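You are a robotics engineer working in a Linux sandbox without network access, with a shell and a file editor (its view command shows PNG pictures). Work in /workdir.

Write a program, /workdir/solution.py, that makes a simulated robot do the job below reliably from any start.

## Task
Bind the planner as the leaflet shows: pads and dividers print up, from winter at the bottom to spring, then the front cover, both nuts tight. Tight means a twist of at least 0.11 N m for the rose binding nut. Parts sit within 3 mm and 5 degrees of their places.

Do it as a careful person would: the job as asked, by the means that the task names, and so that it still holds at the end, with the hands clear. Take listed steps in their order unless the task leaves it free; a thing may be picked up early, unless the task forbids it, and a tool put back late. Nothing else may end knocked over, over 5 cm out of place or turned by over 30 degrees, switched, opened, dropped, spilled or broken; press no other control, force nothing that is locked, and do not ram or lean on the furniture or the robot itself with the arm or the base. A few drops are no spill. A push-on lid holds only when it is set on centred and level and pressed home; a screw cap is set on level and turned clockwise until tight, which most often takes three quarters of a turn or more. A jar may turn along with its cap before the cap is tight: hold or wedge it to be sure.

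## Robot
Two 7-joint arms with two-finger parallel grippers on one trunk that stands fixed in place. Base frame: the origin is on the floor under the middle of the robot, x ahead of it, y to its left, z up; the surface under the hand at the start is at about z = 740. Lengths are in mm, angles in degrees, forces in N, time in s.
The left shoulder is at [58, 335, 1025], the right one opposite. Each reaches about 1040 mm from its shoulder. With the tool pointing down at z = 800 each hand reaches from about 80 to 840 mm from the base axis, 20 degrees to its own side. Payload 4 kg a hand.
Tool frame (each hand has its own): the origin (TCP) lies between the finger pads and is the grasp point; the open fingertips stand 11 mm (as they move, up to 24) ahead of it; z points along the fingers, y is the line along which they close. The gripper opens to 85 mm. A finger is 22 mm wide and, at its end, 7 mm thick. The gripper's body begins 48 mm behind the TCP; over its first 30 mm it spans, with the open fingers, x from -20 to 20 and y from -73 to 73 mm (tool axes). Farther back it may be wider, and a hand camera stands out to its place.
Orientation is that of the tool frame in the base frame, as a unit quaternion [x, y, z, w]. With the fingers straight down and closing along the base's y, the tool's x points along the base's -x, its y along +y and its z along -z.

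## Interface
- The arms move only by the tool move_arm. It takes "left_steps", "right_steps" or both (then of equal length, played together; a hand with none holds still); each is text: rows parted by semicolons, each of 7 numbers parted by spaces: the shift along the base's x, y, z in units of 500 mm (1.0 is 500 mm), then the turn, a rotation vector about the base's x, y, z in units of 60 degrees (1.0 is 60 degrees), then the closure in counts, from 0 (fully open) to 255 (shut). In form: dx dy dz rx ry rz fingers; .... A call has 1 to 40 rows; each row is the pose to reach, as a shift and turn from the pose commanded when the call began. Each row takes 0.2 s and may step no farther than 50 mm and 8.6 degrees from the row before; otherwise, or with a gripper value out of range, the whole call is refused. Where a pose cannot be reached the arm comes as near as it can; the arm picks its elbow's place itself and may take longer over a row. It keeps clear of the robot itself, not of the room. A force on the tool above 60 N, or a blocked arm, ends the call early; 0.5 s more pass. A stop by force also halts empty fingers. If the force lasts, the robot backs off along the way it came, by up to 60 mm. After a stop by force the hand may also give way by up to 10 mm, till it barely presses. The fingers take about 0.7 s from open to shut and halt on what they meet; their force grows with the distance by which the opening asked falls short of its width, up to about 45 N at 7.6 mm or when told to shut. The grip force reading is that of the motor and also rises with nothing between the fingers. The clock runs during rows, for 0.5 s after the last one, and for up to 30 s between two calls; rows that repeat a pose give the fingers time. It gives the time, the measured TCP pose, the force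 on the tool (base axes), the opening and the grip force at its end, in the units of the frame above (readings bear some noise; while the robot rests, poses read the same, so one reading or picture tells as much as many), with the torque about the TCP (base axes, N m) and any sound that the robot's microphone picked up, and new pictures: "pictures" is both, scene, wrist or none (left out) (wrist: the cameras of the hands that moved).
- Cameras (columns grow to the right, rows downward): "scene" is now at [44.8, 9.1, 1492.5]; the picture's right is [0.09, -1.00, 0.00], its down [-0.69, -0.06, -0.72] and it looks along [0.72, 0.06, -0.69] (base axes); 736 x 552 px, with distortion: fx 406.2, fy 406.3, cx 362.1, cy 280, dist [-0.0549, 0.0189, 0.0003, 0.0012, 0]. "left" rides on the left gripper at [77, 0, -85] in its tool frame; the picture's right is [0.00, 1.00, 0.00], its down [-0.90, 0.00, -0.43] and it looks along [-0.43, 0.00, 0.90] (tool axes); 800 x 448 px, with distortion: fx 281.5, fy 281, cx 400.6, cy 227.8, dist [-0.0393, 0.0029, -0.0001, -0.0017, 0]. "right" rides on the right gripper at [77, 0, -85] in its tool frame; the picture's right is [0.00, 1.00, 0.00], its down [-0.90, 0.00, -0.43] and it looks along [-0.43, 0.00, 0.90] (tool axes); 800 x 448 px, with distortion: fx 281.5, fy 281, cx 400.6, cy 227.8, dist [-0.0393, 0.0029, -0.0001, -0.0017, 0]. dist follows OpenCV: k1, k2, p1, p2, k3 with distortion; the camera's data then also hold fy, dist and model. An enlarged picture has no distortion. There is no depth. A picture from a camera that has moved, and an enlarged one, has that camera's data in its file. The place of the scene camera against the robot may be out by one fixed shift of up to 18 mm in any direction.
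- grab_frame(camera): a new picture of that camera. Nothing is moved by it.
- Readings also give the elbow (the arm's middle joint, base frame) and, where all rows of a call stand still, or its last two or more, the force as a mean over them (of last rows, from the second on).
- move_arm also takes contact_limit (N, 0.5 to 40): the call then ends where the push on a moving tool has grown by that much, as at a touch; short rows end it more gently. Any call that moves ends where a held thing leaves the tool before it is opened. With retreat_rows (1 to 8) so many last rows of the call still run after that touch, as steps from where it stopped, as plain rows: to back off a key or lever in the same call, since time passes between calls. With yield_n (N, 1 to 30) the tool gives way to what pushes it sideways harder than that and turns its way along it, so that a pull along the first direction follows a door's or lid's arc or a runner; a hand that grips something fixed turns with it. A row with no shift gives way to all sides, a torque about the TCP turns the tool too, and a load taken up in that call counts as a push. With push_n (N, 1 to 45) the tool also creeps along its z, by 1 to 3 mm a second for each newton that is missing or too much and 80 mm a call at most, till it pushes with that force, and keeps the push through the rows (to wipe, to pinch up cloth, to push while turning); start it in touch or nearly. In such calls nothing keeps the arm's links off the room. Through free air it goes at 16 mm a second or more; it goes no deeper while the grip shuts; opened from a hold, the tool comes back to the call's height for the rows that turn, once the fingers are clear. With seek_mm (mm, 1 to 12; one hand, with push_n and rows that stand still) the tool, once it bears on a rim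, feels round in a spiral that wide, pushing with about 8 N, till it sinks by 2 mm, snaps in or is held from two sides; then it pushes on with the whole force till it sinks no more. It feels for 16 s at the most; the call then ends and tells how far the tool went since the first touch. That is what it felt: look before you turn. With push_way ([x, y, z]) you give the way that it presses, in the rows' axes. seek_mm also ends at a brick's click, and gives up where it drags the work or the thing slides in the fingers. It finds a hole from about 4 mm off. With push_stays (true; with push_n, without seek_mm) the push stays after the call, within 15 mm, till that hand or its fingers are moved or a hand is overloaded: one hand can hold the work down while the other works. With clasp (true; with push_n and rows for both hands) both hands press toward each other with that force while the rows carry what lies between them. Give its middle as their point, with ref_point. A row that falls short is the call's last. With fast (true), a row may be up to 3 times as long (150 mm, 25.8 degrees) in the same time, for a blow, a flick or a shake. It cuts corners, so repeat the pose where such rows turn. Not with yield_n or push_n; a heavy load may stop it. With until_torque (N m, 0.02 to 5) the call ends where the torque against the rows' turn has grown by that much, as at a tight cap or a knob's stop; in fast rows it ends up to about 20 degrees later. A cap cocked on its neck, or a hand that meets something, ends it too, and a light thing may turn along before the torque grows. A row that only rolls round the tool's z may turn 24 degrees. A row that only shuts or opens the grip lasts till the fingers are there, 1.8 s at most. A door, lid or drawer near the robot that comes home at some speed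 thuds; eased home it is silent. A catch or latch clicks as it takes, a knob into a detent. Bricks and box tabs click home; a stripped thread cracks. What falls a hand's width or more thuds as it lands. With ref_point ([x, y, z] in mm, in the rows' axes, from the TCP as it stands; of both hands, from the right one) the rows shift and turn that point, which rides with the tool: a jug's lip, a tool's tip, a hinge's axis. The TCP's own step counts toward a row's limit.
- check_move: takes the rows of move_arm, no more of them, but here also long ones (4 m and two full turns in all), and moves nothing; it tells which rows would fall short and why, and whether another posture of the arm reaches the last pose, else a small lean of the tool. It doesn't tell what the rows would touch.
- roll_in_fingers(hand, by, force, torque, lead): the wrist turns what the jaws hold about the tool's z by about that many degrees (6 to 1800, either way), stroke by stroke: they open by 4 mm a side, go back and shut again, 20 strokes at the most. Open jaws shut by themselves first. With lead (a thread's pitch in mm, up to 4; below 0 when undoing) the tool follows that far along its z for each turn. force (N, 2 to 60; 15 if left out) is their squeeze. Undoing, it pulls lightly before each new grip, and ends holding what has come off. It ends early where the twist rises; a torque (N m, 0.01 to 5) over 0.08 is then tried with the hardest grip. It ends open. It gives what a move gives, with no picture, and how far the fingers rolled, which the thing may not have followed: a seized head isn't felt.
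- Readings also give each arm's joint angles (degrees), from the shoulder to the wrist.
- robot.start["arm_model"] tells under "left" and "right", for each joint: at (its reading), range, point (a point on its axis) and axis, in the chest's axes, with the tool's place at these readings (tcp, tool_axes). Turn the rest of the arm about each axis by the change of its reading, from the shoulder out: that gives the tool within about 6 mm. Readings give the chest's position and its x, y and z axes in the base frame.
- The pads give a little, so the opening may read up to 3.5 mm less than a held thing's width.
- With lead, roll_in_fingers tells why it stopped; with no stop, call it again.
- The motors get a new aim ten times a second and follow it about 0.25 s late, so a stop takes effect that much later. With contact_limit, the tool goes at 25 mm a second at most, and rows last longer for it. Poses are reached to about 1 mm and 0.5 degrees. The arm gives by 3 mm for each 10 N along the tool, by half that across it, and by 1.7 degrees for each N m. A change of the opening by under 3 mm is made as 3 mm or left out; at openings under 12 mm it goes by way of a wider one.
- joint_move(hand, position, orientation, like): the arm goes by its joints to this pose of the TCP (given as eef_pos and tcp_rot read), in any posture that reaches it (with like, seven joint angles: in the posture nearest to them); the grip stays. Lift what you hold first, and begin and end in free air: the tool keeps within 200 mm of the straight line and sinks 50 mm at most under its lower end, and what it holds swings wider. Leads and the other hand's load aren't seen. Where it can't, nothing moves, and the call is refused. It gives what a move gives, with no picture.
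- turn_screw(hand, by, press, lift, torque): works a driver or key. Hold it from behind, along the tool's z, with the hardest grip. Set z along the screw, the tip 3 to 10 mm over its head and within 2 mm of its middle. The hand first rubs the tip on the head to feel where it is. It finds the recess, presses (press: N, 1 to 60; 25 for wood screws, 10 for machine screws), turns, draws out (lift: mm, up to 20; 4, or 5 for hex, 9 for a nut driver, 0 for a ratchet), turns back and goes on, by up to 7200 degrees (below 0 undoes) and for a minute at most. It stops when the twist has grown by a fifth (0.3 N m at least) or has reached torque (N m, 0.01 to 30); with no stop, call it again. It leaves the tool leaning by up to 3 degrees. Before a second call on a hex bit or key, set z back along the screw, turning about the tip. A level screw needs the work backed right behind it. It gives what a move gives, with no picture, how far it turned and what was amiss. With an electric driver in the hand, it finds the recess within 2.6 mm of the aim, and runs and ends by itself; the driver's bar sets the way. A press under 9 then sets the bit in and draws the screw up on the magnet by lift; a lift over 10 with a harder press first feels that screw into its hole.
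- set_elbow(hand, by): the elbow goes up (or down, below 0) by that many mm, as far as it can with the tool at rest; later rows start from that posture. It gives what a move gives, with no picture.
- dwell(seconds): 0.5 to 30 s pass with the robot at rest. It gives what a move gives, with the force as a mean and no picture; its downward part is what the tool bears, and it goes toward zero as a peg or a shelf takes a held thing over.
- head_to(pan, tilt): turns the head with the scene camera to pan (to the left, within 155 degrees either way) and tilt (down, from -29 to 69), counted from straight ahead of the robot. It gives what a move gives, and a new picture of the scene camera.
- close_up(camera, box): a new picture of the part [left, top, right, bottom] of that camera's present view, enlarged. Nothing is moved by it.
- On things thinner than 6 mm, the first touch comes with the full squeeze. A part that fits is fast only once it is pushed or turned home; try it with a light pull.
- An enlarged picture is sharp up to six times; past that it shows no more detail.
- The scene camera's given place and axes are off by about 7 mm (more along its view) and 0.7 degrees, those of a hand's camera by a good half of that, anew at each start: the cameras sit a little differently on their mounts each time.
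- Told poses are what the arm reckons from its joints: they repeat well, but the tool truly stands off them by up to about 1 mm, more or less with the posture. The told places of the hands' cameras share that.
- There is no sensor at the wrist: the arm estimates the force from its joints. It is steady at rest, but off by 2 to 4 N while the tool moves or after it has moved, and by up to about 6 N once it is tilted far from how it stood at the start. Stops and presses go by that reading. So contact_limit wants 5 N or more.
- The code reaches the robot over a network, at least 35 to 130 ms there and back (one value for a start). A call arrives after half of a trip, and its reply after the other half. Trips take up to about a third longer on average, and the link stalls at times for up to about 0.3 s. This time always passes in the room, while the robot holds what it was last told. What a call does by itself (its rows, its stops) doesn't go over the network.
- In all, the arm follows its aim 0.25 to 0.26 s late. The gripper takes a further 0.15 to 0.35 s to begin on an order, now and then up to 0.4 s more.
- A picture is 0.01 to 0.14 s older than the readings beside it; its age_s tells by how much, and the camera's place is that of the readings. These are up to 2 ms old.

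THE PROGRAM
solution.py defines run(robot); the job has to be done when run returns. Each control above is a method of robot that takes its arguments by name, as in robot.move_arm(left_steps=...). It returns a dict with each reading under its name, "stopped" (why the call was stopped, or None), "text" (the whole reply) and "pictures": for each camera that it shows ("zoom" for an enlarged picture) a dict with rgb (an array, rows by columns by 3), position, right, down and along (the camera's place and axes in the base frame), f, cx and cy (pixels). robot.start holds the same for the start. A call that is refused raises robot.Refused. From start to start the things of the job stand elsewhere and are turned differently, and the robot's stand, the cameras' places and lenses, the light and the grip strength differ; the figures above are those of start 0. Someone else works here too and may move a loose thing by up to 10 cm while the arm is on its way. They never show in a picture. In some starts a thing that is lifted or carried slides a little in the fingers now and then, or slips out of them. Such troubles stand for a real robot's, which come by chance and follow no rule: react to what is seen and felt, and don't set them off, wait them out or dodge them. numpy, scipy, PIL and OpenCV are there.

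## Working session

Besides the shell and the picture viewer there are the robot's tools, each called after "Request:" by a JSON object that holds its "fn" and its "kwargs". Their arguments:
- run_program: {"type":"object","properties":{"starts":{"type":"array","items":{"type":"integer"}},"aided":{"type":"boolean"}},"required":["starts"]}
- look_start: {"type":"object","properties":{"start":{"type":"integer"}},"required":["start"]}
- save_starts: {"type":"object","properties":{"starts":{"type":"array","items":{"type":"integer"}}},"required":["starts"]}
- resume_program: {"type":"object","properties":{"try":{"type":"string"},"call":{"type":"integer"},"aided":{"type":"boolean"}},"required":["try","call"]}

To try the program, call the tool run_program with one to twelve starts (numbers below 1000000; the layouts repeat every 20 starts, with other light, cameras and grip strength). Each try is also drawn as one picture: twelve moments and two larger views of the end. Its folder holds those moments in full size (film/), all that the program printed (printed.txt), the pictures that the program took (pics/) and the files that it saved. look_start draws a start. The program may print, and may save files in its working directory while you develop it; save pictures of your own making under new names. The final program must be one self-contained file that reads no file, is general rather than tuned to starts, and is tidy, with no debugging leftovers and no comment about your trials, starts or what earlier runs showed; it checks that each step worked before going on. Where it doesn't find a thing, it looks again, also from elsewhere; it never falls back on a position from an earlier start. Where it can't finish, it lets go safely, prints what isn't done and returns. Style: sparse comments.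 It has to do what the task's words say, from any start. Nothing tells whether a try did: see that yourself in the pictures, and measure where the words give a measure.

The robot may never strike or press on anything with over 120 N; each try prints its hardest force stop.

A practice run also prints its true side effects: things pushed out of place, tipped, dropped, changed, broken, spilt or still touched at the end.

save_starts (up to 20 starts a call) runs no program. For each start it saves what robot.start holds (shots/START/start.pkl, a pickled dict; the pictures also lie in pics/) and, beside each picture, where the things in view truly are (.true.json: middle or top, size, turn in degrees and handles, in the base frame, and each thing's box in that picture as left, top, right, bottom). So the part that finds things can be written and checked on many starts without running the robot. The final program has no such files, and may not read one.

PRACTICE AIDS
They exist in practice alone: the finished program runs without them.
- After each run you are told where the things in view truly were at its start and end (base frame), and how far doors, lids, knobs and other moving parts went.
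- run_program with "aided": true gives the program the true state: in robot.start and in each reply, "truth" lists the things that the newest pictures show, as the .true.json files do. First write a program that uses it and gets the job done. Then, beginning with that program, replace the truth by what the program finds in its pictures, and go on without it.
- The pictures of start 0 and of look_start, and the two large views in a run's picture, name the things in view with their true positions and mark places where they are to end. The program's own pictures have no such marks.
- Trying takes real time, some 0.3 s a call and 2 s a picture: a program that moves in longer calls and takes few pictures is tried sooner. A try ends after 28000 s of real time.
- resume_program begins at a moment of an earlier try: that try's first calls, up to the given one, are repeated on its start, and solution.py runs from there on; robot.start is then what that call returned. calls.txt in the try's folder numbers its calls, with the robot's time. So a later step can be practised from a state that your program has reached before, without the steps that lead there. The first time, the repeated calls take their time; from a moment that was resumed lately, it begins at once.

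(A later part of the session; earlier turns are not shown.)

View /workdir/runs/011_start3/film.png

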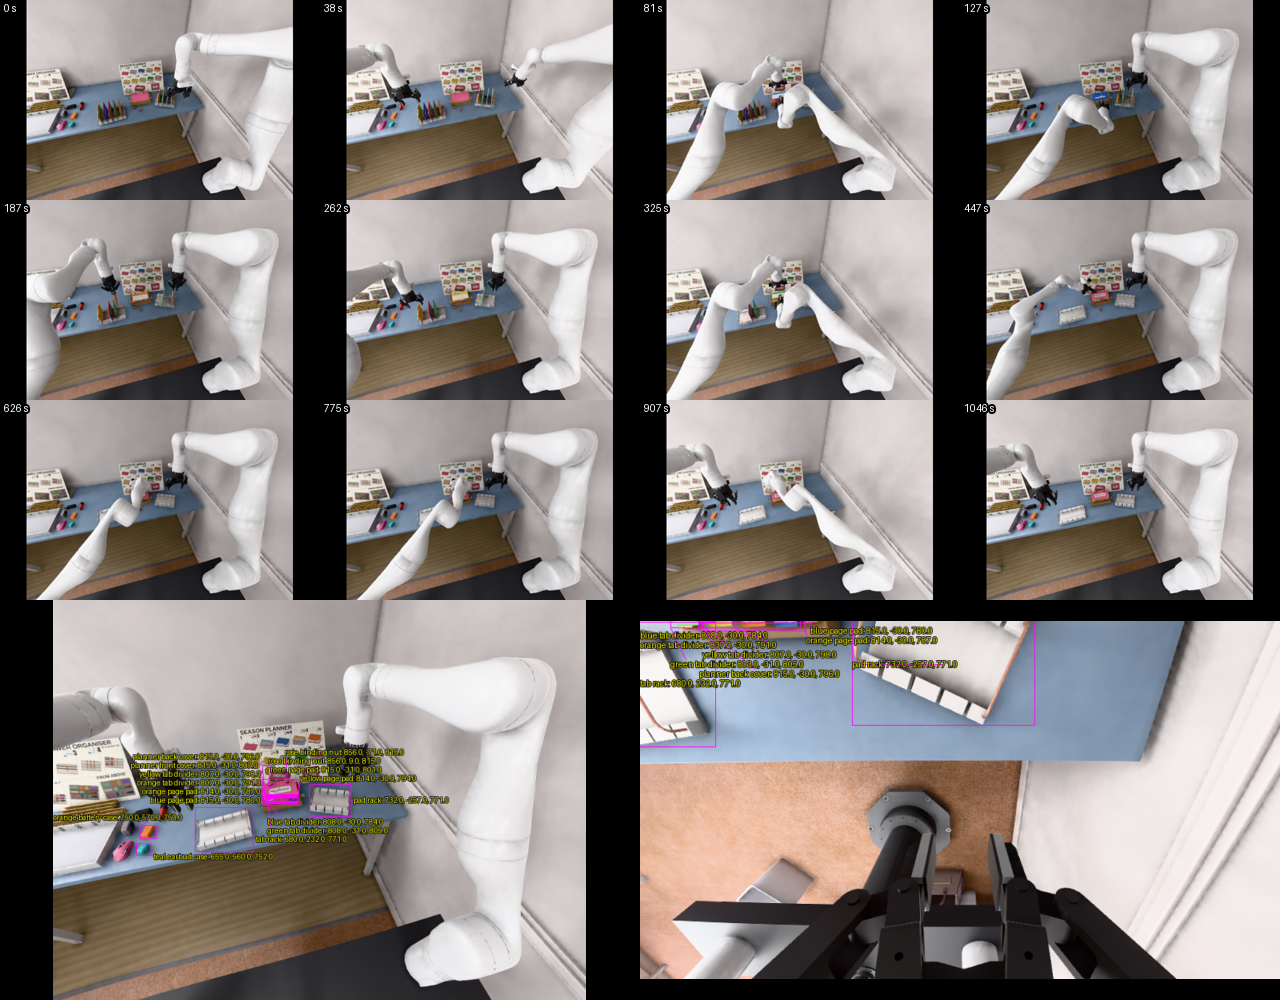

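```bash
cd /workdir && ls runs/011_start3 && grep -nE "^##|Trying|STOP|SOUND|REFUSED|EYES|=" runs/011_start3/printed.txt | cut -c1-200 | head -260
```

```text
calls.txt
film
film.png
pics
printed.txt
solution.py
1:## survey ()
2:  1 t=7.0 join l p[ 590.3  280.1 1010.4] q[  0  33 -10  69   6  79  -9] F[-0.7  1.1 -0.1] T[-0.1  -0.01 -0.1 ] w85.2 g0 
3:  2 t=15.3 join r p[ 590.3 -280.1 1009.5] q[ -2  33 -12  69   7  79 -10] F[ 0.5 -0.6 -0.2] T[0.15 0.06 0.06] w85.2 g0 
4:  3 t=17.0 move l p[ 581.5  150.  1008.2] q[ 22  19  -4  98  21  40 -39] F[0.6 0.5 0.1] T[ 0.07  0.17 -0.2 ] w85.2 g0 
6:  5 t=18.9 move r p[ 581.2 -150.1 1009.6] q[ 23  19  -3  98  21  40 -39] F[-1.2 -0.1 -0.6] T[ 0.03 -0.11 -0.16] w85.2 g0 
8:   = find_jig ([812. -30. 778.], 0.00)
9:  7 t=20.6 move l p[ 601.5  230.  1009.2] q[ 10  18  -5 100  15  36 -25] F[ 0.2  0.5 -0.2] T[ 0.02  0.04 -0.14] w85.2 g0 
11:  9 t=22.4 move l p[ 602.1  350.  1008.3] q[-10  17  -9 101   3  35   0] F[ 1.2 -0.1 -0.2] T[ 0.27  0.17 -0.15] w85.2 g0 
13: 11 t=24.3 move r p[ 602.3 -290.4 1008.5] q[  0  17  -6 101   8  35 -12] F[-1.2  1.4 -0.3] T[-0.12  0.1  -0.07] w85.2 g0 
15: 13 t=25.9 move r p[ 602.1 -409.6 1009. ] q[-19  18 -10 100  -3  35  12] F[-3.7  0.6  0.2] T[-0.21 -0.23  0.  ] w85.2 g0 
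17: 15 t=28.7 move l p[773.8  81.7 909.1] q[ -5  63 -39  46   5  58  60] F[-0.2  2.2  0.9] T[-0.05 -0.03 -0.01] w85.2 g0 
19: 17 t=32.0 move l p[699.7 -68.9 909.6] q[ 56  60  34  49   2  57 -62] F[ 1.2 -0.7  1.3] T[ 0.25  0.38 -0.13] w85.2 g0 
21: 19 t=33.7 move l p[782.3 -29.9 934.2] q[ 37  61  20  35  -4  61 -30] F[1.  1.2 0.7] T[ 0.02  0.16 -0.25] w85.2 g0 
24: 22 t=35.1 move l p[736.6  -7.3 959.8] q[ 40  50  20  53  -2  54 -30] F[0.9 0.7 0.9] T[ 0.09  0.29 -0.24] w85.2 g0 
25: 23 t=37.6 join l p[ 590.4  280.  1010.3] q[  0  33 -10  69   6  79 -10] F[1.3 0.6 0. ] T[-0.11  0.23 -0.09] w85.2 g0 
26: 24 t=40.4 move r p[ 765.6 -138.6  908.8] q[-11  59 -36  55   0  54  62] F[-1.5  1.4 -0.8] T[-0.23  0.05 -0.2 ] w85.2 g0 
28: 26 t=43.7 move r p[702.5  16.5 909.6] q[ 58  58  44  58  -7  53 -57] F[-2.7  3.   1.3] T[-0.45 -0.15 -0.19] w85.2 g0 
30: 28 t=45.3 move r p[783.1 -30.6 933.9] q[ 31  54  10  47   5  54 -29] F[-2.1  1.6 -0.7] T[-0.29 -0.26 -0.03] w85.2 g0 
33: 31 t=46.8 move r p[736.  -49.8 959.7] q[ 33  45  11  62   6  49 -30] F[-1.7  0.7 -0.1] T[ 0.02 -0.22 -0.07] w85.2 g0 
34: 32 t=49.0 join r p[ 589.8 -279.7 1010.4] q[ -1  33 -10  69   6  79  -9] F[-0.9  0.5 -1.2] T[-0.02  0.07 -0.12] w85.2 g0 
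35:   = calibrate ([815.91 -30.65 778.  ], 0.00, 0.21)
36:EYES [([-4.637, 2.718, 0.223, -0.383, -0.202, -0.026], [0.9700000286102295, 1.0, 1.0299999713897705]), ([-1.614, -3.639, -4.126, -0.23, 0.513, 0.066], [0.9570000171661377, 1.00600004196167, 1.03699
37:   = find_tip [856.71 -70.65 817.  ]
38:   = find_tip [856.71   9.05 817.  ]
39:   = find_tip [856.81 -70.25 817.  ]
40:   = find_tip [856.61   9.75 817.  ]
41:   = find_slots (0.49, [679.79 231.14 861.  ], 6, {..})
42:   = find_slots (0.48, [ 730.7  -256.45  853.  ], -24, {..})
43:## bind (winter pad)
44: 33 t=60.4 move r p[ 722.5 -274.7  904.1] q[  4  57  -3  41   3  82 -30] F[-0.7 -0.2 -0.7] T[ 0.07  0.04 -0.07] w85.2 g0 
46:   = find_edge (0.73, [ 725.97 -275.66  853.  ], -23.50)
47: 35 t=61.8 move r p[ 726.7 -276.   903.8] q[  3  58  -3  38   2  84 -29] F[-1.1  0.5 -0.7] T[-0.15 -0.19  0.09] w26.0 g0 
48: 36 t=64.4 move r p[ 725.7 -275.7  855.8] q[  4  59  -3  44   3  76 -29] F[-0.9 -0.3  0.7] T[ 0.22 -0.03  0.13] w26.0 g0 
50:   = find_edge (0.76, [ 726.43 -275.85  853.  ], -23.00)
51: 38 t=65.9 move r p[ 725.5 -275.7  855.3] q[  4  59  -3  44   3  76 -29] F[-0.9 -0.3  0.5] T[ 0.22 -0.03  0.11] w4.8 g32 
52: 39 t=67.0 move r p[ 725.3 -275.9  891.2] q[  4  58  -3  41   3  81 -29] F[-2.2 -0.6 -0.6] T[ 0.27 -0.3   0.08] w4.8 g31 
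53: 40 t=68.4 move r p[ 707.2 -267.5  993.1] q[  5  53  -2  32   2  95 -30] F[-0.4  1.1 -4. ] T[ 0.01 -0.03  0.01] w4.8 g32 
54:## carry_sheet (right, winter pad, ([-0.04 -0.53 96.3 ], [[ 1. -0. -0.] [-0. -0. -1.] [ 0.  1. -0.]]))
55: 41 t=74.3 move r p[762.8 -30.2 848.7] q[ 36  67  -2  92 -40 -66 -75] F[-5.4  0.7 -0.2] T[-0.55  0.04 -0.37] w4.8 g32 
56:   = carry_sheet ([-0.04 -0.53 96.3 ], [[ 1. -0. -0.] [-0. -0. -1.] [ 0.  1. -0.]])
57:## thread_sheet (-, winter pad, ([-0.04 -0.53 96.3 ], [[ 1. -0. -0.] [-0. -0. -1.] [ 0.  1. -0.]]))
58: 42 t=77.3 move l p[781.5 -31.  934. ] q[ 32  61   0  33  17  63 -37] F[-0.1  0.4  0.1] T[ 0.16  0.1  -0.2 ] w85.2 g0 
60:   = find_holes [[857.32 -70.04 833.52] [857.4    9.96 833.3 ]]
61:   = shows_print True
62: 44 t=78.3 move r p[762.6 -31.4 842.2] q[ 35  67  -2  92 -40 -66 -75] F[-4.4  0.4 -0.4] T[-0.35  0.17 -0.26] w4.8 g33 
64:   = find_holes [[856.96 -71.17 826.77] [857.05   8.83 826.79]]
65:   = shows_print True
66: 46 t=80.8 move r p[763.  -31.2 815. ] q[ 35  71  -2  90 -40 -68 -76] F[-4.8  0.   1.5] T[-0.34  0.28  0.08] w4.8 g32 
68:   = sheet_rise 0.00
69: 48 t=82.1 move r p[763.  -31.2 814.9] q[ 35  71  -2  90 -40 -68 -76] F[-4.8  0.1  1.6] T[-0.34  0.24  0.06] w14.0 g0 
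70: 49 t=83.8 move r p[718.6 -31.2 822.3] q[ 38  69  -3  98 -42 -73 -79] F[-3.6  1.2  0.4] T[-0.28  0.08 -0.48] w14.0 g0 
72:   = sheet_rise 0.87
73:   = shows_print True
74: 51 t=85.2 move l p[737.   -8.2 960. ] q[ 32  50   0  51  18  56 -40] F[ 0.6  0.1 -0.1] T[ 0.16  0.14 -0.14] w85.2 g0 
75: 52 t=87.5 join l p[ 589.7  280.2 1009.8] q[  0  33 -10  69   5  79  -9] F[ 0.9 -0.2 -0.5] T[ 0.    0.16 -0.04] w85.2 g0 
76: 53 t=89.0 move r p[672.5 -51.4 960.4] q[ 39  48  -4 113 -46 -69 -74] F[-1.7  0.1  1.8] T[-0.18  0.44 -0.2 ] w14.0 g0 
77: 54 t=97.2 join r p[ 589.7 -280.2 1009.3] q[ 0 33 -9 69  5 79 -9] F[-1.3  0.5 -1.8] T[ 0.09 -0.11  0.27] w14.0 g0 
78:## bind (winter divider)
79: 55 t=99.0 move l p[676.  270.8 904.1] q[  2  49  -8  57   6  74 -15] F[0.4 1.4 0.1] T[-0.21  0.05  0.09] w85.2 g0 
81:   = find_edge (0.91, [675.61 270.92 853.  ], 6.00)
82: 57 t=100.5 move l p[675.9 271.  904.3] q[  2  49  -8  57   6  74 -15] F[ 0.6  1.7 -0.2] T[-0.22  0.15  0.09] w26.0 g0 
83: 58 t=103.2 move l p[674.8 270.2 855.6] q[  2  52  -8  61   6  67 -16] F[1.  0.2 1.9] T[ 0.04  0.22 -0.04] w26.0 g0 
85:   = find_edge (0.91, [672.08 271.02 853.  ], 6.50)
86: 60 t=104.7 move l p[674.8 270.2 856.1] q[  2  52  -8  61   6  67 -16] F[1.1 0.1 1.9] T[ 0.07  0.24 -0.06] w2.0 g29 
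87: 61 t=105.9 move l p[675.  270.6 892.5] q[  2  50  -8  58   6  72 -15] F[ 1.3  0.6 -0.6] T[-0.14  0.27 -0.09] w2.0 g28 
88: 62 t=107.2 move l p[675.  269.9 993.2] q[  3  47  -7  46   6  88 -14] F[-0.1  0.3 -1.4] T[-0.02  0.12  0.01] w2.0 g28 
89:## carry_sheet (left, winter divider, ([ 0.87 -0.44 97.1 ], [[-1. -0. -0.] [-0.  0.  1.] [-0.  1. -0.]]))
90: 63 t=113.6 move l p[762.2 -30.7 852.6] q[ 42  67   0  84 -50 -59 -68] F[2.3 1.3 2.7] T[ 0.26  0.64 -0.53] w2.0 g28 
91:   = carry_sheet ([ 0.87 -0.44 97.1 ], [[-1. -0. -0.] [-0.  0.  1.] [-0.  1. -0.]])
92:## thread_sheet (-, winter divider, ([ 0.87 -0.44 97.1 ], [[-1. -0. -0.] [-0.  0.  1.] [-0.  1. -0.]]))
93: 64 t=116.4 move r p[782.  -30.  934.6] q[ 27  55  -2  47  17  55 -34] F[-2.9  1.2  0.5] T[-0.34 -0.35 -0.16] w85.2 g0 
95:   = find_holes [[857.27 -68.91 834.23] [856.5   11.09 834.54]]
96:   = shows_print True
97: 66 t=117.6 move l p[761.9 -31.9 842. ] q[ 42  68   0  84 -50 -59 -69] F[1.5 2.1 2.5] T[ 0.29  0.61 -0.63] w2.0 g29 
99:   = find_holes [[856.76 -70.76 824.13] [856.62   9.24 823.83]]
100:   = shows_print True
101: 68 t=120.1 move l p[762.1 -31.1 814.2] q[ 42  72   1  82 -49 -60 -71] F[1.6 2.4 4.1] T[ 0.27  0.76 -0.58] w2.0 g28 
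103:   = sheet_rise -0.84
104: 70 t=121.3 move l p[762.2 -31.2 814.3] q[ 42  72   1  82 -49 -60 -71] F[1.5 2.5 4.3] T[ 0.29  0.77 -0.57] w10.8 g0 
105: 71 t=123.1 move l p[718.3 -31.6 823.7] q[ 45  69   0  90 -50 -65 -74] F[2.4 1.5 3.2] T[ 0.42  0.7  -0.42] w10.8 g0 
107:   = sheet_rise 0.44
108:   = shows_print True
109: 73 t=124.5 move r p[735.7 -49.7 960.7] q[ 27  45  -1  61  18  50 -36] F[-2.3  0.8 -0.6] T[-0.35 -0.32 -0.09] w85.2 g0 
110: 74 t=126.8 join r p[ 589.5 -280.2 1010.7] q[ -1  33 -12  69   6  79 -10] F[-0.7  0.7 -3.1] T[ 0.15  0.17 -0.1 ] w85.2 g0 
111: 75 t=128.3 move l p[673.9  -6.8 959.3] q[ 46  49  -2 105 -54 -63 -68] F[1.2 1.  1.8] T[ 0.36  0.4  -0.51] w10.8 g0 
112: 76 t=136.2 join l p[ 590.   280.2 1010.1] q[ -1  33 -11  69   6  79  -9] F[-0.2  0.4  0.8] T[ 0.06  0.14 -0.02] w10.8 g0 
113:## bind (autumn pad)
114: 77 t=138.3 move r p[ 757.9 -201.7  903.4] q[ 11  60  -3  34   6  81 -37] F[-2.5  0.9 -0.3] T[-0.11 -0.01 -0.12] w85.2 g0 
116:   = find_edge (0.64, [ 756.7  -201.23  853.  ], -23.50)
117: 79 t=139.8 move r p[ 757.  -201.6  903.9] q[ 11  60  -3  34   6  80 -37] F[-1.5  1.   0.1] T[0.09 0.03 0.01] w26.4 g0 
118: 80 t=142.3 move r p[ 756.3 -201.1  855.6] q[ 12  62  -2  40   6  73 -38] F[-0.8 -0.4  0.2] T[ 0.29 -0.18  0.07] w26.4 g0 
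120:   = find_edge (0.65, [ 755.78 -200.83  853.  ], -23.50)
121: 82 t=143.8 move r p[ 756.2 -201.1  855.9] q[ 12  62  -2  40   7  73 -38] F[-1.  -0.5  0.4] T[ 0.28 -0.18  0.07] w4.8 g32 
122: 83 t=145.0 move r p[ 755.4 -200.4  891.9] q[ 12  60  -2  36   6  78 -37] F[-0.5 -0.9 -2.6] T[ 0.35  0.06 -0.06] w4.8 g32 
123: 84 t=146.3 move r p[ 719.9 -185.9  993.7] q[ 14  52  -2  34   6  88 -38] F[-1.   1.2 -0.2] T[-0.1  -0.14 -0.08] w4.8 g32 
124:## carry_sheet (right, autumn pad, ([-11.18  -0.22  96.25], [[ 0.99 -0.12  0.  ] [ 0.   -0.   -1.  ] [ 0.12  0.99 -0.  ]]))
125: 85 t=152.1 move r p[761.6 -29.4 847.8] q[ 40  68   0  87 -53 -65 -69] F[-4.4  0.4  0.4] T[-0.07  0.06 -0.04] w4.8 g32 
126:   = carry_sheet ([-11.18  -0.22  96.25], [[ 0.99 -0.12  0.  ] [ 0.   -0.   -1.  ] [ 0.12  0.99 -0.  ]])
127:## thread_sheet (-, autumn pad, ([-11.18  -0.22  96.25], [[ 0.99 -0.12  0.  ] [ 0.   -0.   -1.  ] [ 0.12  0.99 -0.  ]]))
128: 86 t=155.0 move l p[781.4 -31.2 933.7] q[ 32  61  -1  33  17  63 -37] F[-0.3  1.8  0.1] T[-0.02  0.02 -0.37] w85.2 g0 
130:   = find_holes [[856.34 -71.72 833.63] [856.57   8.28 833.33]]
131:   = shows_print True
132: 88 t=156.1 move r p[763.1 -29.2 841.4] q[ 40  69   0  87 -52 -65 -70] F[-3.9  0.9  0.6] T[-0.16  0.19 -0.14] w4.8 g32 
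134:   = find_holes [[857.64 -70.81 826.24] [857.88   9.19 826.57]]
135:   = shows_print True
136: 90 t=157.2 move r p[762.6 -29.2 841.1] q[ 40  69   0  87 -52 -65 -70] F[-2.5  0.4  1.5] T[-0.11  0.28 -0.24] w4.8 g32 
138:   = find_holes [[857.2  -70.84 826.07] [857.39   9.16 826.41]]
139:   = shows_print True
140: 92 t=159.8 move r p[762.3 -29.8 815.8] q[ 40  72   0  86 -52 -66 -71] F[-4.2  0.1 -0.5] T[-0.1   0.06 -0.01] w4.8 g32 
142:   = sheet_rise 0.81
143: 94 t=161.0 move r p[762.4 -29.9 815.7] q[ 40  72   0  86 -52 -66 -71] F[-4.2  0.3  0. ] T[-0.12  0.08 -0.04] w14.0 g0 
144: 95 t=162.7 move r p[717.7 -29.4 823.3] q[ 42  70  -2  93 -53 -71 -74] F[-3.5  0.8  1.8] T[-0.23  0.32 -0.25] w14.0 g0 
146:   = sheet_rise 0.84
147:   = shows_print True
148: 97 t=164.0 move l p[736.7  -8.  959.8] q[ 32  50   0  51  18  56 -40] F[0.6 0.2 0.1] T[ 0.14  0.28 -0.27] w85.2 g0 
149: 98 t=166.4 join l p[ 590.2  280.  1010.7] q[ -1  33 -10  69   6  79  -9] F[-0.6  1.4 -0.5] T[-0.19 -0.03 -0.17] w85.2 g0 
150: 99 t=168.7 move r p[672.1 -50.7 958.6] q[ 43  50  -3 108 -57 -69 -69] F[-4.6  2.2  1.9] T[-0.28  0.35 -0.55] w14.0 g0 
151:100 t=177.0 join r p[ 590.6 -280.  1009.6] q[  0  33 -10  69   6  78  -9] F[0.  1.3 0.1] T[ 0.1   0.18 -0.03] w14.0 g0 
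152:## bind (autumn divider)
153:101 t=179.1 move l p[687.7 151.7 903.6] q[ 13  55  -7  45   6  81 -24] F[ 0.   0.9 -1.5] T[-0.1   0.15  0.  ] w85.2 g0 
155:   = find_edge (0.81, [689.65 151.75 853.  ], 6.50)
156:103 t=180.6 move l p[690.  151.5 903.2] q[ 13  55  -7  45   6  80 -25] F[ 0.   1.4 -0.4] T[-0.15  0.11 -0.04] w25.6 g0 
157:104 t=183.1 move l p[689.7 152.1 855.9] q[ 13  57  -7  49   6  74 -25] F[0.5 1.9 2.1] T[-0.2   0.14 -0.02] w25.6 g0 
159:   = find_edge (0.79, [689.15 151.69 853.  ], 6.50)
160:106 t=184.6 move l p[689.7 151.9 856.4] q[ 13  57  -7  49   6  74 -25] F[0.6 1.7 2.4] T[-0.26  0.16 -0.03] w2.0 g28 
161:107 t=185.8 move l p[689.6 151.8 893. ] q[ 13  56  -7  46   6  79 -25] F[ 0.4  0.3 -0.6] T[-0.04  0.17 -0.01] w2.0 g28 
162:108 t=187.1 move l p[679.8 150.8 994.6] q[ 14  52  -6  34   5  93 -24] F[ 0.3  0.7 -1.1] T[-0.15  0.06 -0.02] w2.0 g28 
163:## carry_sheet (left, autumn divider, ([-0.25 -0.06 97.4 ], [[-1. -0. -0.] [-0. -0.  1.] [-0.  1.  0.]]))
164:109 t=193.3 move l p[761.5 -30.6 851.4] q[ 43  68   1  84 -51 -59 -69] F[1.6 1.6 2.5] T[ 0.35  0.66 -0.59] w2.0 g28 
165:   = carry_sheet ([-0.25 -0.06 97.4 ], [[-1. -0. -0.] [-0. -0.  1.] [-0.  1.  0.]])
166:## thread_sheet (-, autumn divider, ([-0.25 -0.06 97.4 ], [[-1. -0. -0.] [-0. -0.  1.] [-0.  1.  0.]]))
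167:110 t=196.0 move r p[781.  -30.8 933.5] q[ 27  55  -1  46  17  55 -34] F[-1.8  0.1  0.6] T[-0.06  0.03  0.07] w85.2 g0 
169:   = find_holes [[857.13 -70.32 832.75] [856.66   9.68 832.77]]
170:   = shows_print True
171:112 t=197.1 move l p[761.4 -30.7 840.7] q[ 42  68   1  84 -50 -59 -70] F[2.  1.4 2.6] T[ 0.28  0.73 -0.52] w2.0 g28 
173:   = find_holes [[856.93 -70.87 822.17] [857.14   9.13 822.22]]
174:   = shows_print True
175:114 t=198.2 move l p[761.7 -30.4 842.1] q[ 43  68   1  84 -50 -59 -69] F[1.8 1.  1.5] T[ 0.31  0.44 -0.43] w2.0 g28 
177:   = find_holes [[857.34 -69.81 824.21] [856.54  10.18 824.47]]
178:   = shows_print True
179:116 t=200.6 move l p[761.7 -30.  814.4] q[ 42  72   1  83 -49 -61 -72] F[2.2 1.  3.6] T[ 0.22  0.84 -0.44] w2.0 g28 
181:   = sheet_rise -1.26
182:118 t=201.8 move l p[761.6 -30.  814.9] q[ 42  72   1  83 -49 -61 -72] F[2.3 0.8 2.8] T[ 0.2   0.75 -0.44] w10.8 g0 
183:119 t=203.6 move l p[716.7 -29.5 824.4] q[ 45  69   0  91 -50 -66 -74] F[2.2 1.7 1.2] T[ 0.23  0.46 -0.56] w10.8 g0 
185:   = sheet_rise 0.43
186:   = shows_print True
187:121 t=205.0 move r p[735.1 -50.7 960.8] q[ 28  45  -1  61  17  51 -36] F[-1.2  2.1  0. ] T[-0.27 -0.12 -0.22] w85.2 g0 
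188:122 t=207.9 join r p[ 590.2 -279.3 1009.6] q[ -1  33 -11  69   6  79 -10] F[-0.7  0.9 -0.2] T[0.07 0.01 0.01] w85.2 g0 
189:123 t=209.6 move l p[673.5  -5.8 959.7] q[ 46  49  -2 105 -54 -63 -68] F[2.4 0.8 3.1] T[ 0.32  0.66 -0.4 ] w10.8 g0 
190:124 t=217.5 join l p[ 589.3  280.2 1009.4] q[ -1  32 -10  69   6  78 -10] F[ 0.2  1.1 -0.2] T[-0.21  0.09  0.04] w10.8 g0 
191:## bind (summer pad)
192:125 t=219.6 move r p[ 709.  -311.5  903.9] q[  0  54  -4  46   3  80 -26] F[-0.1  1.2  0.1] T[-0.03  0.03  0.23] w85.2 g0 
194:   = find_edge (0.66, [ 710.03 -312.33  853.  ], -23.00)
195:127 t=221.6 move r p[ 710.1 -312.9  904.1] q[  0  54  -4  47   3  79 -26] F[-0.7  1.3  0.3] T[ 0.01 -0.02  0.14] w26.4 g0 
196:128 t=224.3 move r p[ 709.3 -311.4  856. ] q[  0  56  -4  51   3  73 -26] F[-1.3 -1.1 -0.4] T[ 0.3  -0.05  0.2 ] w26.4 g0 
198:   = find_edge (0.63, [ 710.03 -312.33  853.  ], -23.00)
199:130 t=225.8 move r p[ 709.3 -311.7  856.3] q[  0  56  -4  51   3  73 -26] F[-2.1 -1.5 -0.1] T[ 0.27 -0.09  0.12] w5.2 g32 
200:131 t=226.9 move r p[ 709.6 -311.8  892.4] q[  0  55  -4  48   3  78 -26] F[-0.8  0.5 -2. ] T[ 0.14 -0.11 -0.18] w5.2 g32 
201:132 t=228.4 move r p[ 709.2 -311.9  993.8] q[  1  53  -3  32   3  95 -25] F[-2.1  0.5 -0.6] T[ 0.16 -0.38 -0.09] w4.8 g32 
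202:## carry_sheet (right, summer pad, ([ 1.07  0.06 97.3 ], [[ 1.  0. -0.] [-0. -0. -1.] [-0.  1. -0.]]))
203:133 t=234.7 move r p[761.9 -29.8 848.3] q[ 36  66  -1  93 -40 -65 -76] F[-2.5 -0.1  1.5] T[-0.21  0.38 -0.06] w4.8 g32 
204:   = carry_sheet ([ 1.07  0.06 97.3 ], [[ 1.  0. -0.] [-0. -0. -1.] [-0.  1. -0.]])
205:## thread_sheet (-, summer pad, ([ 1.07  0.06 97.3 ], [[ 1.  0. -0.] [-0. -0. -1.] [-0.  1. -0.]]))
206:134 t=237.7 move l p[782.2 -31.1 934.4] q[ 32  61  -1  32  17  64 -36] F[0.3 1.  0. ] T[ 0.05  0.01 -0.21] w85.2 g0 
208:   = find_holes [[856.99 -69.39 833.46] [856.66  10.61 832.96]]
209:   = shows_print True
210:136 t=238.8 move r p[762.2 -30.7 841.1] q[ 36  68  -2  92 -40 -66 -76] F[-3.5  2.9  0.3] T[-0.46  0.27 -0.46] w4.8 g32 
212:   = find_holes [[857.32 -71.2  826.15] [857.74   8.8  826.22]]
213:   = shows_print True
214:138 t=239.9 move r p[762.1 -30.5 841.3] q[ 36  68  -2  92 -40 -66 -76] F[-3.6  3.   0.3] T[-0.46  0.27 -0.47] w4.8 g32 
216:   = find_holes [[857.26 -71.05 826.52] [857.66   8.95 826.6 ]]
217:   = shows_print True
218:140 t=241.0 move r p[761.4 -31.3 841.2] q[ 36  67  -2  93 -40 -66 -77] F[-3.2  1.8 -0.2] T[-0.48  0.19 -0.42] w4.8 g31 
220:   = find_holes [[856.61 -70.84 825.67] [856.35   9.16 825.96]]
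221:   = shows_print True
222:142 t=243.4 move r p[761.9 -30.7 818. ] q[ 36  71  -1  91 -39 -67 -78] F[-3.8  1.9  0.8] T[-0.17  0.39 -0.3 ] w4.8 g32 
224:   = sheet_rise 1.20
225:144 t=244.9 move r p[761.9 -30.7 818.1] q[ 36  71  -1  91 -39 -67 -78] F[-4.   2.   0.8] T[-0.17  0.33 -0.36] w14.0 g0 
226:145 t=246.8 move r p[718.1 -30.6 824.4] q[ 38  68  -3  99 -41 -73 -80] F[-3.4  2.   0.3] T[-0.16  0.18 -0.5 ] w14.0 g0 
228:   = sheet_rise 0.00
229:   = shows_print True
230:147 t=248.1 move l p[737.7  -8.  959.8] q[ 32  50   0  51  18  56 -39] F[1.2 0.3 0.4] T[ 0.21  0.27 -0.06] w84.8 g0 
231:148 t=250.3 join l p[ 590.1  280.3 1010.5] q[  0  32 -10  69   5  78  -9] F[ 1.5  0.2 -0.6] T[-0.07  0.26 -0.08] w85.2 g0 
232:149 t=251.8 move r p[672.1 -51.4 959.9] q[ 39  48  -4 114 -44 -69 -75] F[-2.4  0.2  0.1] T[-0.34  0.14 -0.2 ] w14.0 g0 
233:150 t=260.1 join r p[ 590.4 -279.4 1009.9] q[  0  33 -10  69   6  79 -10] F[-2.1  1.6 -0.2] T[-0.06 -0.2  -0.14] w14.0 g0 
234:## bind (summer divider)
235:151 t=261.8 move l p[671.1 310.4 903.3] q[ -2  48  -8  59   6  73 -12] F[ 0.5  1.  -0.2] T[-0.13  0.13 -0.08] w85.2 g0 
237:   = find_edge (0.79, [671.53 310.72 853.  ], 6.00)
238:153 t=263.8 move l p[672.  310.8 904.4] q[ -2  48  -8  59   7  73 -12] F[ 0.2  1.1 -0.6] T[-0.19  0.14 -0.08] w26.0 g0 
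239:154 t=266.4 move l p[671.1 310.5 855.3] q[ -2  51  -8  63   7  66 -12] F[0.2 0.  0.7] T[-0.07  0.09 -0.06] w26.0 g0 
241:   = find_edge (0.83, [672.03 310.77 853.  ], 6.00)
242:156 t=267.9 move l p[671.  310.5 855.4] q[ -2  51  -8  63   6  66 -12] F[-0.2  0.1  0.3] T[-0.01  0.05 -0.09] w2.0 g28 
243:157 t=269.1 move l p[671.  310.1 892. ] q[ -2  49  -8  60   6  71 -12] F[-1.1  1.5 -1.3] T[-0.25 -0.09 -0.13] w2.0 g28 
244:158 t=270.4 move l p[671.3 310.8 992.9] q[ -1  46  -8  48   5  87 -11] F[ 0.7  0.7 -1. ] T[ 0.    0.24 -0.09] w2.0 g28 
245:## carry_sheet (left, summer divider, ([ 0.77 -0.54 96.4 ], [[-1.    0.   -0.01] [-0.01 -0.    1.  ] [ 0.    1.    0.  ]]))
246:159 t=277.1 move l p[763.  -31.1 851.6] q[ 42  67   1  84 -50 -59 -69] F[0.8 1.1 3.4] T[ 0.31  0.81 -0.46] w2.0 g28 
247:   = carry_sheet ([ 0.77 -0.54 96.4 ], [[-1.    0.   -0.01] [-0.01 -0.    1.  ] [ 0.    1.    0.  ]])
248:## thread_sheet (-, summer divider, ([ 0.77 -0.54 96.4 ], [[-1.    0.   -0.01] [-0.01 -0.    1.  ] [ 0.    1.    0.  ]]))
249:160 t=280.6 move r p[782.1 -32.  933.9] q[ 27  54  -2  47  17  54 -34] F[-0.9  1.1 -0.9] T[-0.23 -0.24 -0.13] w85.2 g0 
251:   = find_holes [[857.58 -69.92 833.83] [857.2   10.08 834.23]]
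252:   = shows_print True
253:162 t=281.9 move l p[762.2 -31.  840.8] q[ 42  69   1  84 -49 -59 -70] F[1.3 1.2 3.6] T[ 0.29  0.76 -0.46] w2.0 g28 
255:   = find_holes [[856.79 -69.54 822.59] [856.36  10.46 823.07]]
256:   = shows_print True
257:164 t=283.0 move l p[762.4 -31.3 840.9] q[ 42  69   0  84 -49 -60 -71] F[1.2 1.5 3. ] T[ 0.26  0.64 -0.51] w2.0 g28 
259:   = find_holes [[857.07 -70.02 823.48] [856.7    9.98 822.99]]
260:   = shows_print True
261:166 t=285.0 move l p[762.7 -31.4 820.3] q[ 42  71   1  83 -49 -60 -71] F[1.5 2.2 3.4] T[ 0.29  0.71 -0.66] w2.0 g28 
263:   = sheet_rise 0.82
264:168 t=286.3 move l p[762.7 -31.4 820.5] q[ 42  71   1  83 -49 -60 -71] F[1.3 2.3 3.4] T[ 0.28  0.68 -0.69] w10.8 g0 
265:169 t=288.0 move l p[718.2 -31.3 829.7] q[ 45  68  -1  90 -50 -65 -73] F[2.4 2.2 2.1] T[ 0.41  0.53 -0.66] w10.8 g0 
267:   = sheet_rise 0.83
268:   = shows_print True
269:171 t=290.0 move r p[735.2 -50.5 959.6] q[ 27  45  -1  61  18  50 -36] F[-3.1  1.1 -0.5] T[ 0.   -0.45 -0.11] w85.2 g0 
270:172 t=292.2 join r p[ 590.3 -279.9 1009.9] q[  0  33 -10  69   6  78  -9] F[-0.2  1.3 -0.3] T[ 0.06 -0.04  0.11] w85.2 g0 
271:173 t=293.5 move l p[674.3  -7.2 959.4] q[ 46  49  -2 105 -54 -63 -68] F[2.  1.7 2. ] T[ 0.3   0.52 -0.55] w10.8 g0 
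272:174 t=301.4 join l p[ 590.2  280.5 1009.6] q[ -1  33 -10  69   6  79 -10] F[ 1.   0.1 -0.4] T[ 0.    0.32 -0.04] w10.8 g0 
273:## bind (spring pad)
274:175 t=303.3 move r p[ 741.1 -238.4  904. ] q[  7  60  -3  34   3  85 -32] F[-1.7  0.7 -0.1] T[-0.07 -0.16 -0.05] w85.2 g0 
276:   = find_edge (0.96, [ 740.63 -238.95  853.  ], -23.50)
277:177 t=304.8 move r p[ 740.5 -239.1  903.4] q[  7  60  -2  34   3  84 -32] F[-1.5  1.1 -0.1] T[-0.15 -0.15 -0.01] w26.4 g0 
278:178 t=308.1 move r p[ 740.6 -239.1  856.8] q[  7  62  -2  39   3  78 -32] F[-1.1 -0.5  0.6] T[ 0.2  -0.08  0.1 ] w26.4 g0 
280:   = find_edge (0.90, [ 742.21 -239.07  853.  ], -23.00)
281:180 t=309.7 move r p[ 740.7 -239.3  856.8] q[  7  61  -3  40   3  77 -32] F[-1.7  0.1 -1.3] T[ 0.23 -0.25  0.08] w5.2 g32 
282:181 t=310.9 move r p[ 740.2 -239.2  892.3] q[  7  60  -3  36   3  82 -32] F[-2.7  0.  -3.6] T[ 0.08 -0.31  0.03] w4.8 g32 
283:182 t=312.2 move r p[ 703.6 -223.1  995.7] q[  9  52  -2  35   3  92 -34] F[ 0.3  0.5 -2. ] T[ 0.23 -0.02 -0.08] w4.8 g32 
284:## carry_sheet (right, spring pad, ([-3.31  0.15 97.74], [[ 1.   -0.03 -0.  ] [-0.    0.   -1.  ] [ 0.03  1.    0.  ]]))
285:183 t=318.1 move r p[761.3 -31.  848. ] q[ 35  67  -4  92 -42 -68 -73] F[-3.4  0.4  0.4] T[-0.24  0.1  -0.37] w4.8 g32 
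286:   = carry_sheet ([-3.31  0.15 97.74], [[ 1.   -0.03 -0.  ] [-0.    0.   -1.  ] [ 0.03  1.    0.  ]])
287:## thread_sheet (-, spring pad, ([-3.31  0.15 97.74], [[ 1.   -0.03 -0.  ] [-0.    0.   -1.  ] [ 0.03  1.    0.  ]]))
288:184 t=321.2 move l p[781.9 -31.1 933.9] q[ 32  61  -1  33  17  63 -37] F[0.3 1.4 0.7] T[ 0.04  0.19 -0.16] w85.2 g0 
290:   = find_holes [[856.94 -71.04 833.34] [856.88   8.96 833.55]]
291:   = shows_print True
292:186 t=322.2 move r p[761.3 -31.  839.8] q[ 35  68  -4  91 -42 -68 -73] F[-4.4  1.   0.8] T[-0.22  0.17 -0.29] w4.8 g31 
294:   = find_holes [[857.   -70.98 825.09] [857.05   9.02 825.13]]
295:   = shows_print True
296:188 t=324.1 move r p[762.1 -30.8 825.5] q[ 35  70  -4  90 -42 -68 -74] F[-5.2  1.8 -0.5] T[-0.33  0.04 -0.44] w4.8 g32 
298:   = sheet_rise 2.32
299:190 t=325.3 move r p[762.  -30.7 825.3] q[ 35  70  -4  90 -42 -68 -74] F[-3.8  0.8 -0.1] T[-0.19  0.17 -0.19] w14.0 g0 
300:191 t=327.2 move r p[717.4 -30.8 832.8] q[ 38  68  -5  98 -44 -74 -76] F[-3.6  0.3 -0.8] T[-0.23 -0.15 -0.18] w14.0 g0 
302:   = sheet_rise 0.40
303:   = shows_print True
304:193 t=328.5 move l p[737.   -8.7 959.9] q[ 32  50   0  51  18  56 -40] F[0.9 1.  0.7] T[ 0.05  0.35 -0.19] w85.2 g0 
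305:194 t=330.9 join l p[ 590.   280.2 1010.3] q[ -1  33 -10  69   6  79  -9] F[ 0.2  0.9 -0.6] T[-0.15  0.19 -0.1 ] w85.2 g0 
306:195 t=332.2 move r p[671.7 -51.8 959. ] q[ 38  49  -7 112 -48 -71 -71] F[-3.4  0.8  1.3] T[-0.21  0.33 -0.26] w14.0 g0 
307:196 t=340.5 join r p[ 590.7 -280.4 1010.7] q[ -1  33 -11  69   6  79 -10] F[-0.4  0.4 -1.5] T[0.19 0.12 0.06] w14.0 g0 
308:## bind (spring divider)
309:197 t=342.5 move l p[683.9 191.4 903.1] q[ 10  53  -7  50   6  78 -21] F[ 0.2  0.8 -0.2] T[-0.12  0.25 -0.04] w85.2 g0 
311:   = find_edge (0.93, [685.12 190.99 853.  ], 6.00)
312:199 t=343.9 move l p[685.4 190.8 904.7] q[ 10  53  -7  50   6  77 -22] F[0.2 0.5 0.2] T[-0.06  0.23  0.04] w26.4 g0 
313:200 t=346.5 move l p[685.  190.8 855.3] q[ 10  55  -7  54   6  71 -22] F[1.1 0.9 1.2] T[-0.1   0.19  0.04] w26.4 g0 
315:   = find_edge (0.95, [685.07 191.48 853.  ], 6.00)
316:202 t=347.8 move l p[685.1 190.9 855.8] q[ 10  55  -7  54   6  71 -22] F[1.  0.9 1.4] T[-0.11  0.18  0.04] w2.0 g28 
317:203 t=348.9 move l p[684.6 191.  892.5] q[ 10  53  -7  51   6  76 -21] F[ 0.   0.6 -1.2] T[-0.06  0.11 -0.02] w2.0 g28 
318:204 t=350.3 move l p[684.9 190.5 992.9] q[ 11  51  -7  36   5  93 -20] F[ 0.5  1.  -1.3] T[-0.19  0.21 -0.06] w2.0 g28 
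319:## carry_sheet (left, spring divider, ([ 0.41  0.13 96.8 ], [[-1.  0. -0.] [-0.  0.  1.] [ 0.  1. -0.]]))
320:205 t=356.4 move l p[763.  -30.2 852. ] q[ 43  67   2  85 -50 -58 -70] F[1.5 3.  2.7] T[ 0.33  0.67 -0.61] w2.0 g28 
321:   = carry_sheet ([ 0.41  0.13 96.8 ], [[-1.  0. -0.] [-0.  0.  1.] [ 0.  1. -0.]])
322:## thread_sheet (-, spring divider, ([ 0.41  0.13 96.8 ], [[-1.  0. -0.] [-0.  0.  1.] [ 0.  1. -0.]]))
323:206 t=359.2 move r p[781.2 -30.2 933.5] q[ 27  54  -1  47  17  55 -34] F[-4.  -0.5 -0.7] T[ 0.13 -0.51 -0.12] w84.8 g0 
```

```bash
cd /workdir && cat > dev/brief.sh <<'E'
#!/bin/bash
# condensed log
grep -E "^##|Trying|While|STOP|SOUND|REFUSED|EYES|Stopped|bound|Traceback|Error|None" "$1/printed.txt" | grep -vE "carry_sheet|thread_sheet" | cut -c1-${2:-170}
E
chmod +x dev/brief.sh; dev/brief.sh runs/011_start3; awk '/## mount_nut/{f=1} f' runs/011_start3/printed.txt | grep -vE "pic " | cut -c1-150 | head -70
```

```text
## survey ()
EYES [([-4.637, 2.718, 0.223, -0.383, -0.202, -0.026], [0.9700000286102295, 1.0, 1.0299999713897705]), ([-1.614, -3.639, -4.126, -0.23, 0.513, 0.066], [0.9570000171661377
## bind (winter pad)
## bind (winter divider)
## bind (autumn pad)
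## bind (autumn divider)
## bind (summer pad)
## bind (summer divider)
## bind (spring pad)
## bind (spring divider)
## bind (front cover)
## mount_nut (left)
## inspect_nut (left, [721.  42. 740.])
## pick_nut (left, [720.96  41.53 740.  ], (8.05, 46, 6.12, 2.50))
## tighten_nut (left)
## mount_nut (right)
## inspect_nut (right, [683.5 -13.5 740. ])
## pick_nut (right, [682.77 -13.17 740.  ], (38.96, 38, 27.25, 2.50))
Trying again: the fingers did not close on the nut
## clear_hands ()
## mount_nut (right)
## inspect_nut (right, [718. -75. 740.])
## pick_nut (right, [715.78 -75.14 740.  ], (10.79, 38, 11.56, 2.50))
## tighten_nut (right)
The planner is bound.
## mount_nut (left)
243 t=418.4 move l p[ 571.    59.5 1008.3] q[ 32  24  -6  90  26  46 -52] F[0.6 1.6 0.3] T[ 0.01  0.22 -0.25] w85.2 g0 
245 t=420.1 move l p[ 572.4  -50.2 1008.8] q[ 43  33  -5  75  28  55 -59] F[-0.9  0.9  0.5] T[ 0.1  -0.01 -0.31] w85.2 g0 
   = find_nuts ((0.95, [721.  42. 740.]), (0.93, [683.5 -13.5 740. ]))
   = find_nuts ((0.45, [742. -42. 809.]))
## inspect_nut (left, [721.  42. 740.])
247 t=422.5 move l p[700.3  51.2 845.1] q[ 18  46 -10  90  38  10 -33] F[1.  1.2 1.2] T[ 0.22  0.29 -0.29] w85.2 g0 
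   = find_nuts ((0.96, [721.  42. 740.]), (0.95, [683.5 -13.5 740. ]), (0.54, [548.5 -48.  740. ]), (0.48, [814.   55.5 740. ]), (0.46, [767.5 -75.  7
   = find_nut_face [720.96  41.53 752.76]
   = shows_bore False
   = inspect_nut Nut(foot=array([720.96,  41.53, 740.  ]), bore=array([-0., -0., -1.]))
## pick_nut (left, [720.96  41.53 740.  ], (8.05, 46, 6.12, 2.50))
250 t=424.8 move l p[709.5  40.1 787.2] q[ 59  62  40  90  16   3 -69] F[1.1 0.4 1.6] T[ 0.22  0.45 -0.17] w34.4 g0 
251 t=426.3 move l p[709.2  39.9 766.2] q[ 59  65  40  89  15   2 -70] F[0.7 0.7 1.5] T[ 0.14  0.25 -0.29] w34.4 g0 
252 t=427.5 move l p[709.1  39.8 766.4] q[ 59  65  41  89  15   2 -70] F[0.9 0.4 1.9] T[ 0.17  0.29 -0.28] w22.8 g34 
253 t=429.0 move l p[709.2  41.2 857.6] q[ 57  53  36  89  24  11 -71] F[ 0.9  0.9 -0.5] T[ 0.14  0.15 -0.38] w22.8 g34 
254 t=431.2 move l p[824.5  -4.1 850.1] q[ 45  71  30  42  16  46 -69] F[1.6 1.3 0.7] T[ 0.15  0.4  -0.33] w22.8 g34 
   = find_nut_face [835.29   0.54 836.51]
   = find_tip [856.81   9.15 817.  ]
256 t=432.7 move l p[845.6   4.5 846. ] q[ 42  73  28  35  15  48 -67] F[0.5 0.2 2.1] T[ 0.15  0.38 -0.31] w22.8 g34 
257 t=433.6 move l p[846.4   4.8 846.3] q[ 42  74  28  34  15  49 -67] F[0.3 0.7 1.3] T[ 0.08  0.22 -0.23] w22.8 g34 
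258 t=435.4 move l p[846.6   4.7 841.5] q[ 42  74  28  35  15  49 -67] F[-1.1  1.7  5.4] T[ 0.06  0.42 -0.21] w22.8 g33 
   = find_nut_face [857.4    9.34 828.02]
## tighten_nut (left)
260 t=438.5 move l p[852.1  17.5 841.6] q[ -3  84 -74  32  40  52  50] F[-1.9  1.9  6. ] T[0.14 0.02 0.05] w22.4 g34 
261 t=442.7 move l p[846.1   6.1 835.4] q[ 43  75  35  36   8  47 -65] F[1.8 1.1 0.6] T[ 0.13  0.4  -0.26] w32.4 g0 
   = find_nut_face [857.54   9.69 827.74]
263 t=444.1 move l p[846.4   5.6 836.6] q[ 43  75  35  36   8  47 -65] F[2.1 0.9 0.9] T[ 0.03  0.42 -0.29] w22.8 g33 
264 t=447.0 move l p[850.9  18.5 836.5] q[ -4  85 -74  33  40  51  50] F[-0.9  0.1  4.4] T[ 0.32 -0.08  0.05] w22.8 g34 
265 t=450.8 move l p[845.7   6.  838. ] q[ 43  75  35  35   7  48 -64] F[ 0.3 -0.3  1.1] T[ 0.17  0.24 -0.25] w32.0 g0 
266 t=452.1 move l p[845.7   5.4 838.1] q[ 43  75  35  35   7  48 -64] F[-0.5 -1.6  0.8] T[ 0.13  0.2  -0.31] w22.8 g34 
267 t=455.0 move l p[850.8  18.9 838.3] q[ -3  84 -72  33  39  51  50] F[-2.5 -0.3  3.7] T[-0.02  0.06 -0.04] w22.8 g34 
268 t=458.8 move l p[846.7   6.9 838.8] q[ 44  75  36  36   6  47 -64] F[1.1 0.3 0.9] T[ 0.15  0.29 -0.28] w32.0 g0 
269 t=460.1 move l p[846.6   6.  838.8] q[ 44  75  36  36   6  47 -64] F[ 1.1 -0.7  1. ] T[ 0.04  0.3  -0.33] w22.4 g33 
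270 t=463.0 move l p[851.6  17.9 838.8] q[ -3  85 -73  32  39  51  50] F[-0.8 -1.8  3. ] T[ 0.11 -0.17  0.12] w22.4 g34 
271 t=467.2 move l p[846.4   7.8 837.4] q[ 44  75  39  36   2  47 -62] F[1. 0. 1.] T[ 0.23  0.27 -0.18] w31.6 g0 
272 t=468.5 move l p[847.    6.1 837.3] q[ 44  75  39  35   2  47 -63] F[ 3.4 -1.4  1.2] T[ 0.02  0.34 -0.17] w22.4 g34 
273 t=471.4 move l p[851.3  18.1 837.5] q[ -3  84 -70  32  36  51  51] F[ 0.2 -1.3  3.6] T[ 0.33 -0.03 -0.03] w22.4 g34 
274 t=475.1 move l p[846.    7.1 837.9] q[ 44  75  38  36   3  47 -63] F[1.6 1.7 0.7] T[-0.01  0.32 -0.37] w32.4 g0 
   = find_nut_face [856.57  10.17 826.55]
276 t=476.6 move l p[846.2   6.1 838.5] q[ 44  75  38  36   3  47 -63] F[ 3.  -0.2  0.9] T[-0.1   0.33 -0.47] w22.8 g34 
277 t=479.4 move l p[851.4  18.4 838.9] q[ -3  84 -71  32  36  51  51] F[ 1.5 -1.1  2.2] T[0.13 0.01 0.02] w22.8 g34 
278 t=483.0 move l p[846.1   7.4 838.5] q[ 44  75  38  35   4  48 -63] F[1.4 0.  1.1] T[ 0.12  0.43 -0.16] w31.6 g0 
279 t=484.1 move l p[846.4   6.  838.6] q[ 44  75  37  35   4  48 -63] F[ 3.2 -1.1  0.7] T[ 0.05  0.46 -0.26] w22.0 g33 
280 t=487.0 move l p[851.1  18.3 838.8] q[ -4  84 -71  33  37  50  50] F[ 1.5 -3.1  1.1] T[ 0.21 -0.21  0.14] w22.0 g34 
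281 t=491.1 move l p[846.1   7.5 838.8] q[ 44  75  37  36   4  47 -63] F[0.2 0.5 2.1] T[ 0.09  0.29 -0.25] w32.4 g0 
282 t=492.3 move l p[846.2   6.2 838.5] q[ 44  75  37  36   4  47 -63] F[ 2.2 -1.2  0.9] T[ 0.09  0.27 -0.35] w22.8 g34 
283 t=495.3 move l p[851.2  18.3 838.8] q[ -3  84 -72  32  38  52  51] F[ 3.3 -3.6  0.8] T[ 0.09 -0.14  0.02] w22.8 g34 
284 t=500.3 move l p[845.6   7.8 838.7] q[ 44  75  36  36   6  48 -64] F[0.6 0.3 0.9] T[ 0.21  0.36 -0.15] w32.0 g0 
285 t=501.4 move l p[845.8   6.  839.1] q[ 44  75  36  35   6  48 -64] F[ 2.2 -1.6  0.4] T[ 0.12  0.4  -0.22] w22.8 g34 
286 t=504.5 move l p[850.9  18.7 839.2] q[ -4  84 -72  33  38  51  50] F[ 0.1 -2.1  1.6] T[ 0.1  -0.02 -0.01] w22.8 g34 
287 t=509.4 move l p[846.2   9.2 837.9] q[ 44  74  37  36   5  47 -64] F[ 0.7  0.5 -0.3] T[ 0.21  0.16 -0.25] w32.0 g0 
   = find_nut_face [856.64  10.2  825.96]
289 t=510.7 move l p[846.8   6.2 838.9] q[ 44  74  37  36   5  46 -64] F[ 3.1 -1.1  0.4] T[ 0.    0.24 -0.4 ] w22.4 g33 
290 t=513.6 move l p[851.5  17.4 839.3] q[ -4  84 -72  33  39  50  50] F[ 2.1 -3.3  1.9] T[ 0.15 -0.11  0.02] w22.4 g34 
291 t=517.7 move l p[845.5   8.9 837.6] q[ 44  74  36  38   6  46 -64] F[0.7 0.4 0.2] T[ 0.18  0.29 -0.29] w32.4 g0 
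292 t=519.1 move l p[845.7   5.8 837.7] q[ 44  74  36  38   6  45 -64] F[ 3.6 -3.1  0.3] T[ 0.13  0.31 -0.34] w22.8 g34 
293 t=522.1 move l p[851.3  18.6 838.3] q[ -4  85 -74  32  40  51  50] F[ 3.3 -4.8  1.1] T[ 0.29 -0.16 -0.09] w22.4 g34 
294 t=526.2 move l p[845.9  10.  836.8] q[ 44  74  37  37   4  46 -63] F[ 0.4  0.5 -0.2] T[ 0.24  0.11 -0.27] w32.4 g0 
295 t=527.6 move l p[846.3   6.1 837.8] q[ 44  74  37  37   4  46 -63] F[ 3.2 -1.8  0.5] T[-0.01  0.21 -0.4 ] w22.8 g34 
296 t=530.4 move l p[851.4  18.3 837.9] q[ -3  84 -71  32  37  51  50] F[ 3.3 -3.8  1.7] T[ 0.16 -0.16 -0.11] w22.8 g34 
297 t=534.6 move l p[846.   10.  837.2] q[ 44  74  37  36   4  47 -63] F[1.5 0.9 0.5] T[ 0.17  0.33 -0.36] w32.0 g0 
298 t=535.7 move l p[846.    5.9 837.8] q[ 44  75  37  36   4  47 -63] F[ 1.9 -2.2  0.7] T[-0.01  0.33 -0.43] w22.8 g34 
299 t=538.6 move l p[851.2  18.5 838.2] q[ -4  84 -72  33  37  50  50] F[ 2.8 -5.3  1.5] T[ 0.16 -0.12  0.  ] w22.8 g34 
300 t=542.7 move l p[846.7  11.2 837. ] q[ 44  74  37  37   4  46 -63] F[0.  0.5 0.9] T[ 0.05  0.09 -0.35] w32.0 g0 
   = find_nut_face [856.98  10.33 825.24]
302 t=544.0 move l p[846.8   6.3 837.5] q[ 44  74  37  37   5  46 -63] F[ 5.3 -2.2  1. ] T[-0.15  0.31 -0.39] w22.8 g34 
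303 t=546.8 move l p[851.3  18.2 837.8] q[ -4  84 -72  32  38  51  51] F[ 3.2 -5.8  1.2] T[ 0.1  -0.23  0.1 ] w22.4 g33 
304 t=551.0 move l p[845.6  10.4 836.3] q[ 44  74  37  37   5  46 -64] F[1.4 0.8 1.4] T[ 0.05  0.53 -0.15] w32.4 g0 
305 t=552.3 move l p[845.8   6.  836.5] q[ 44  74  36  36   5  47 -63] F[ 1.2 -2.5  0.9] T[-0.13  0.25 -0.3 ] w22.0 g33 
```

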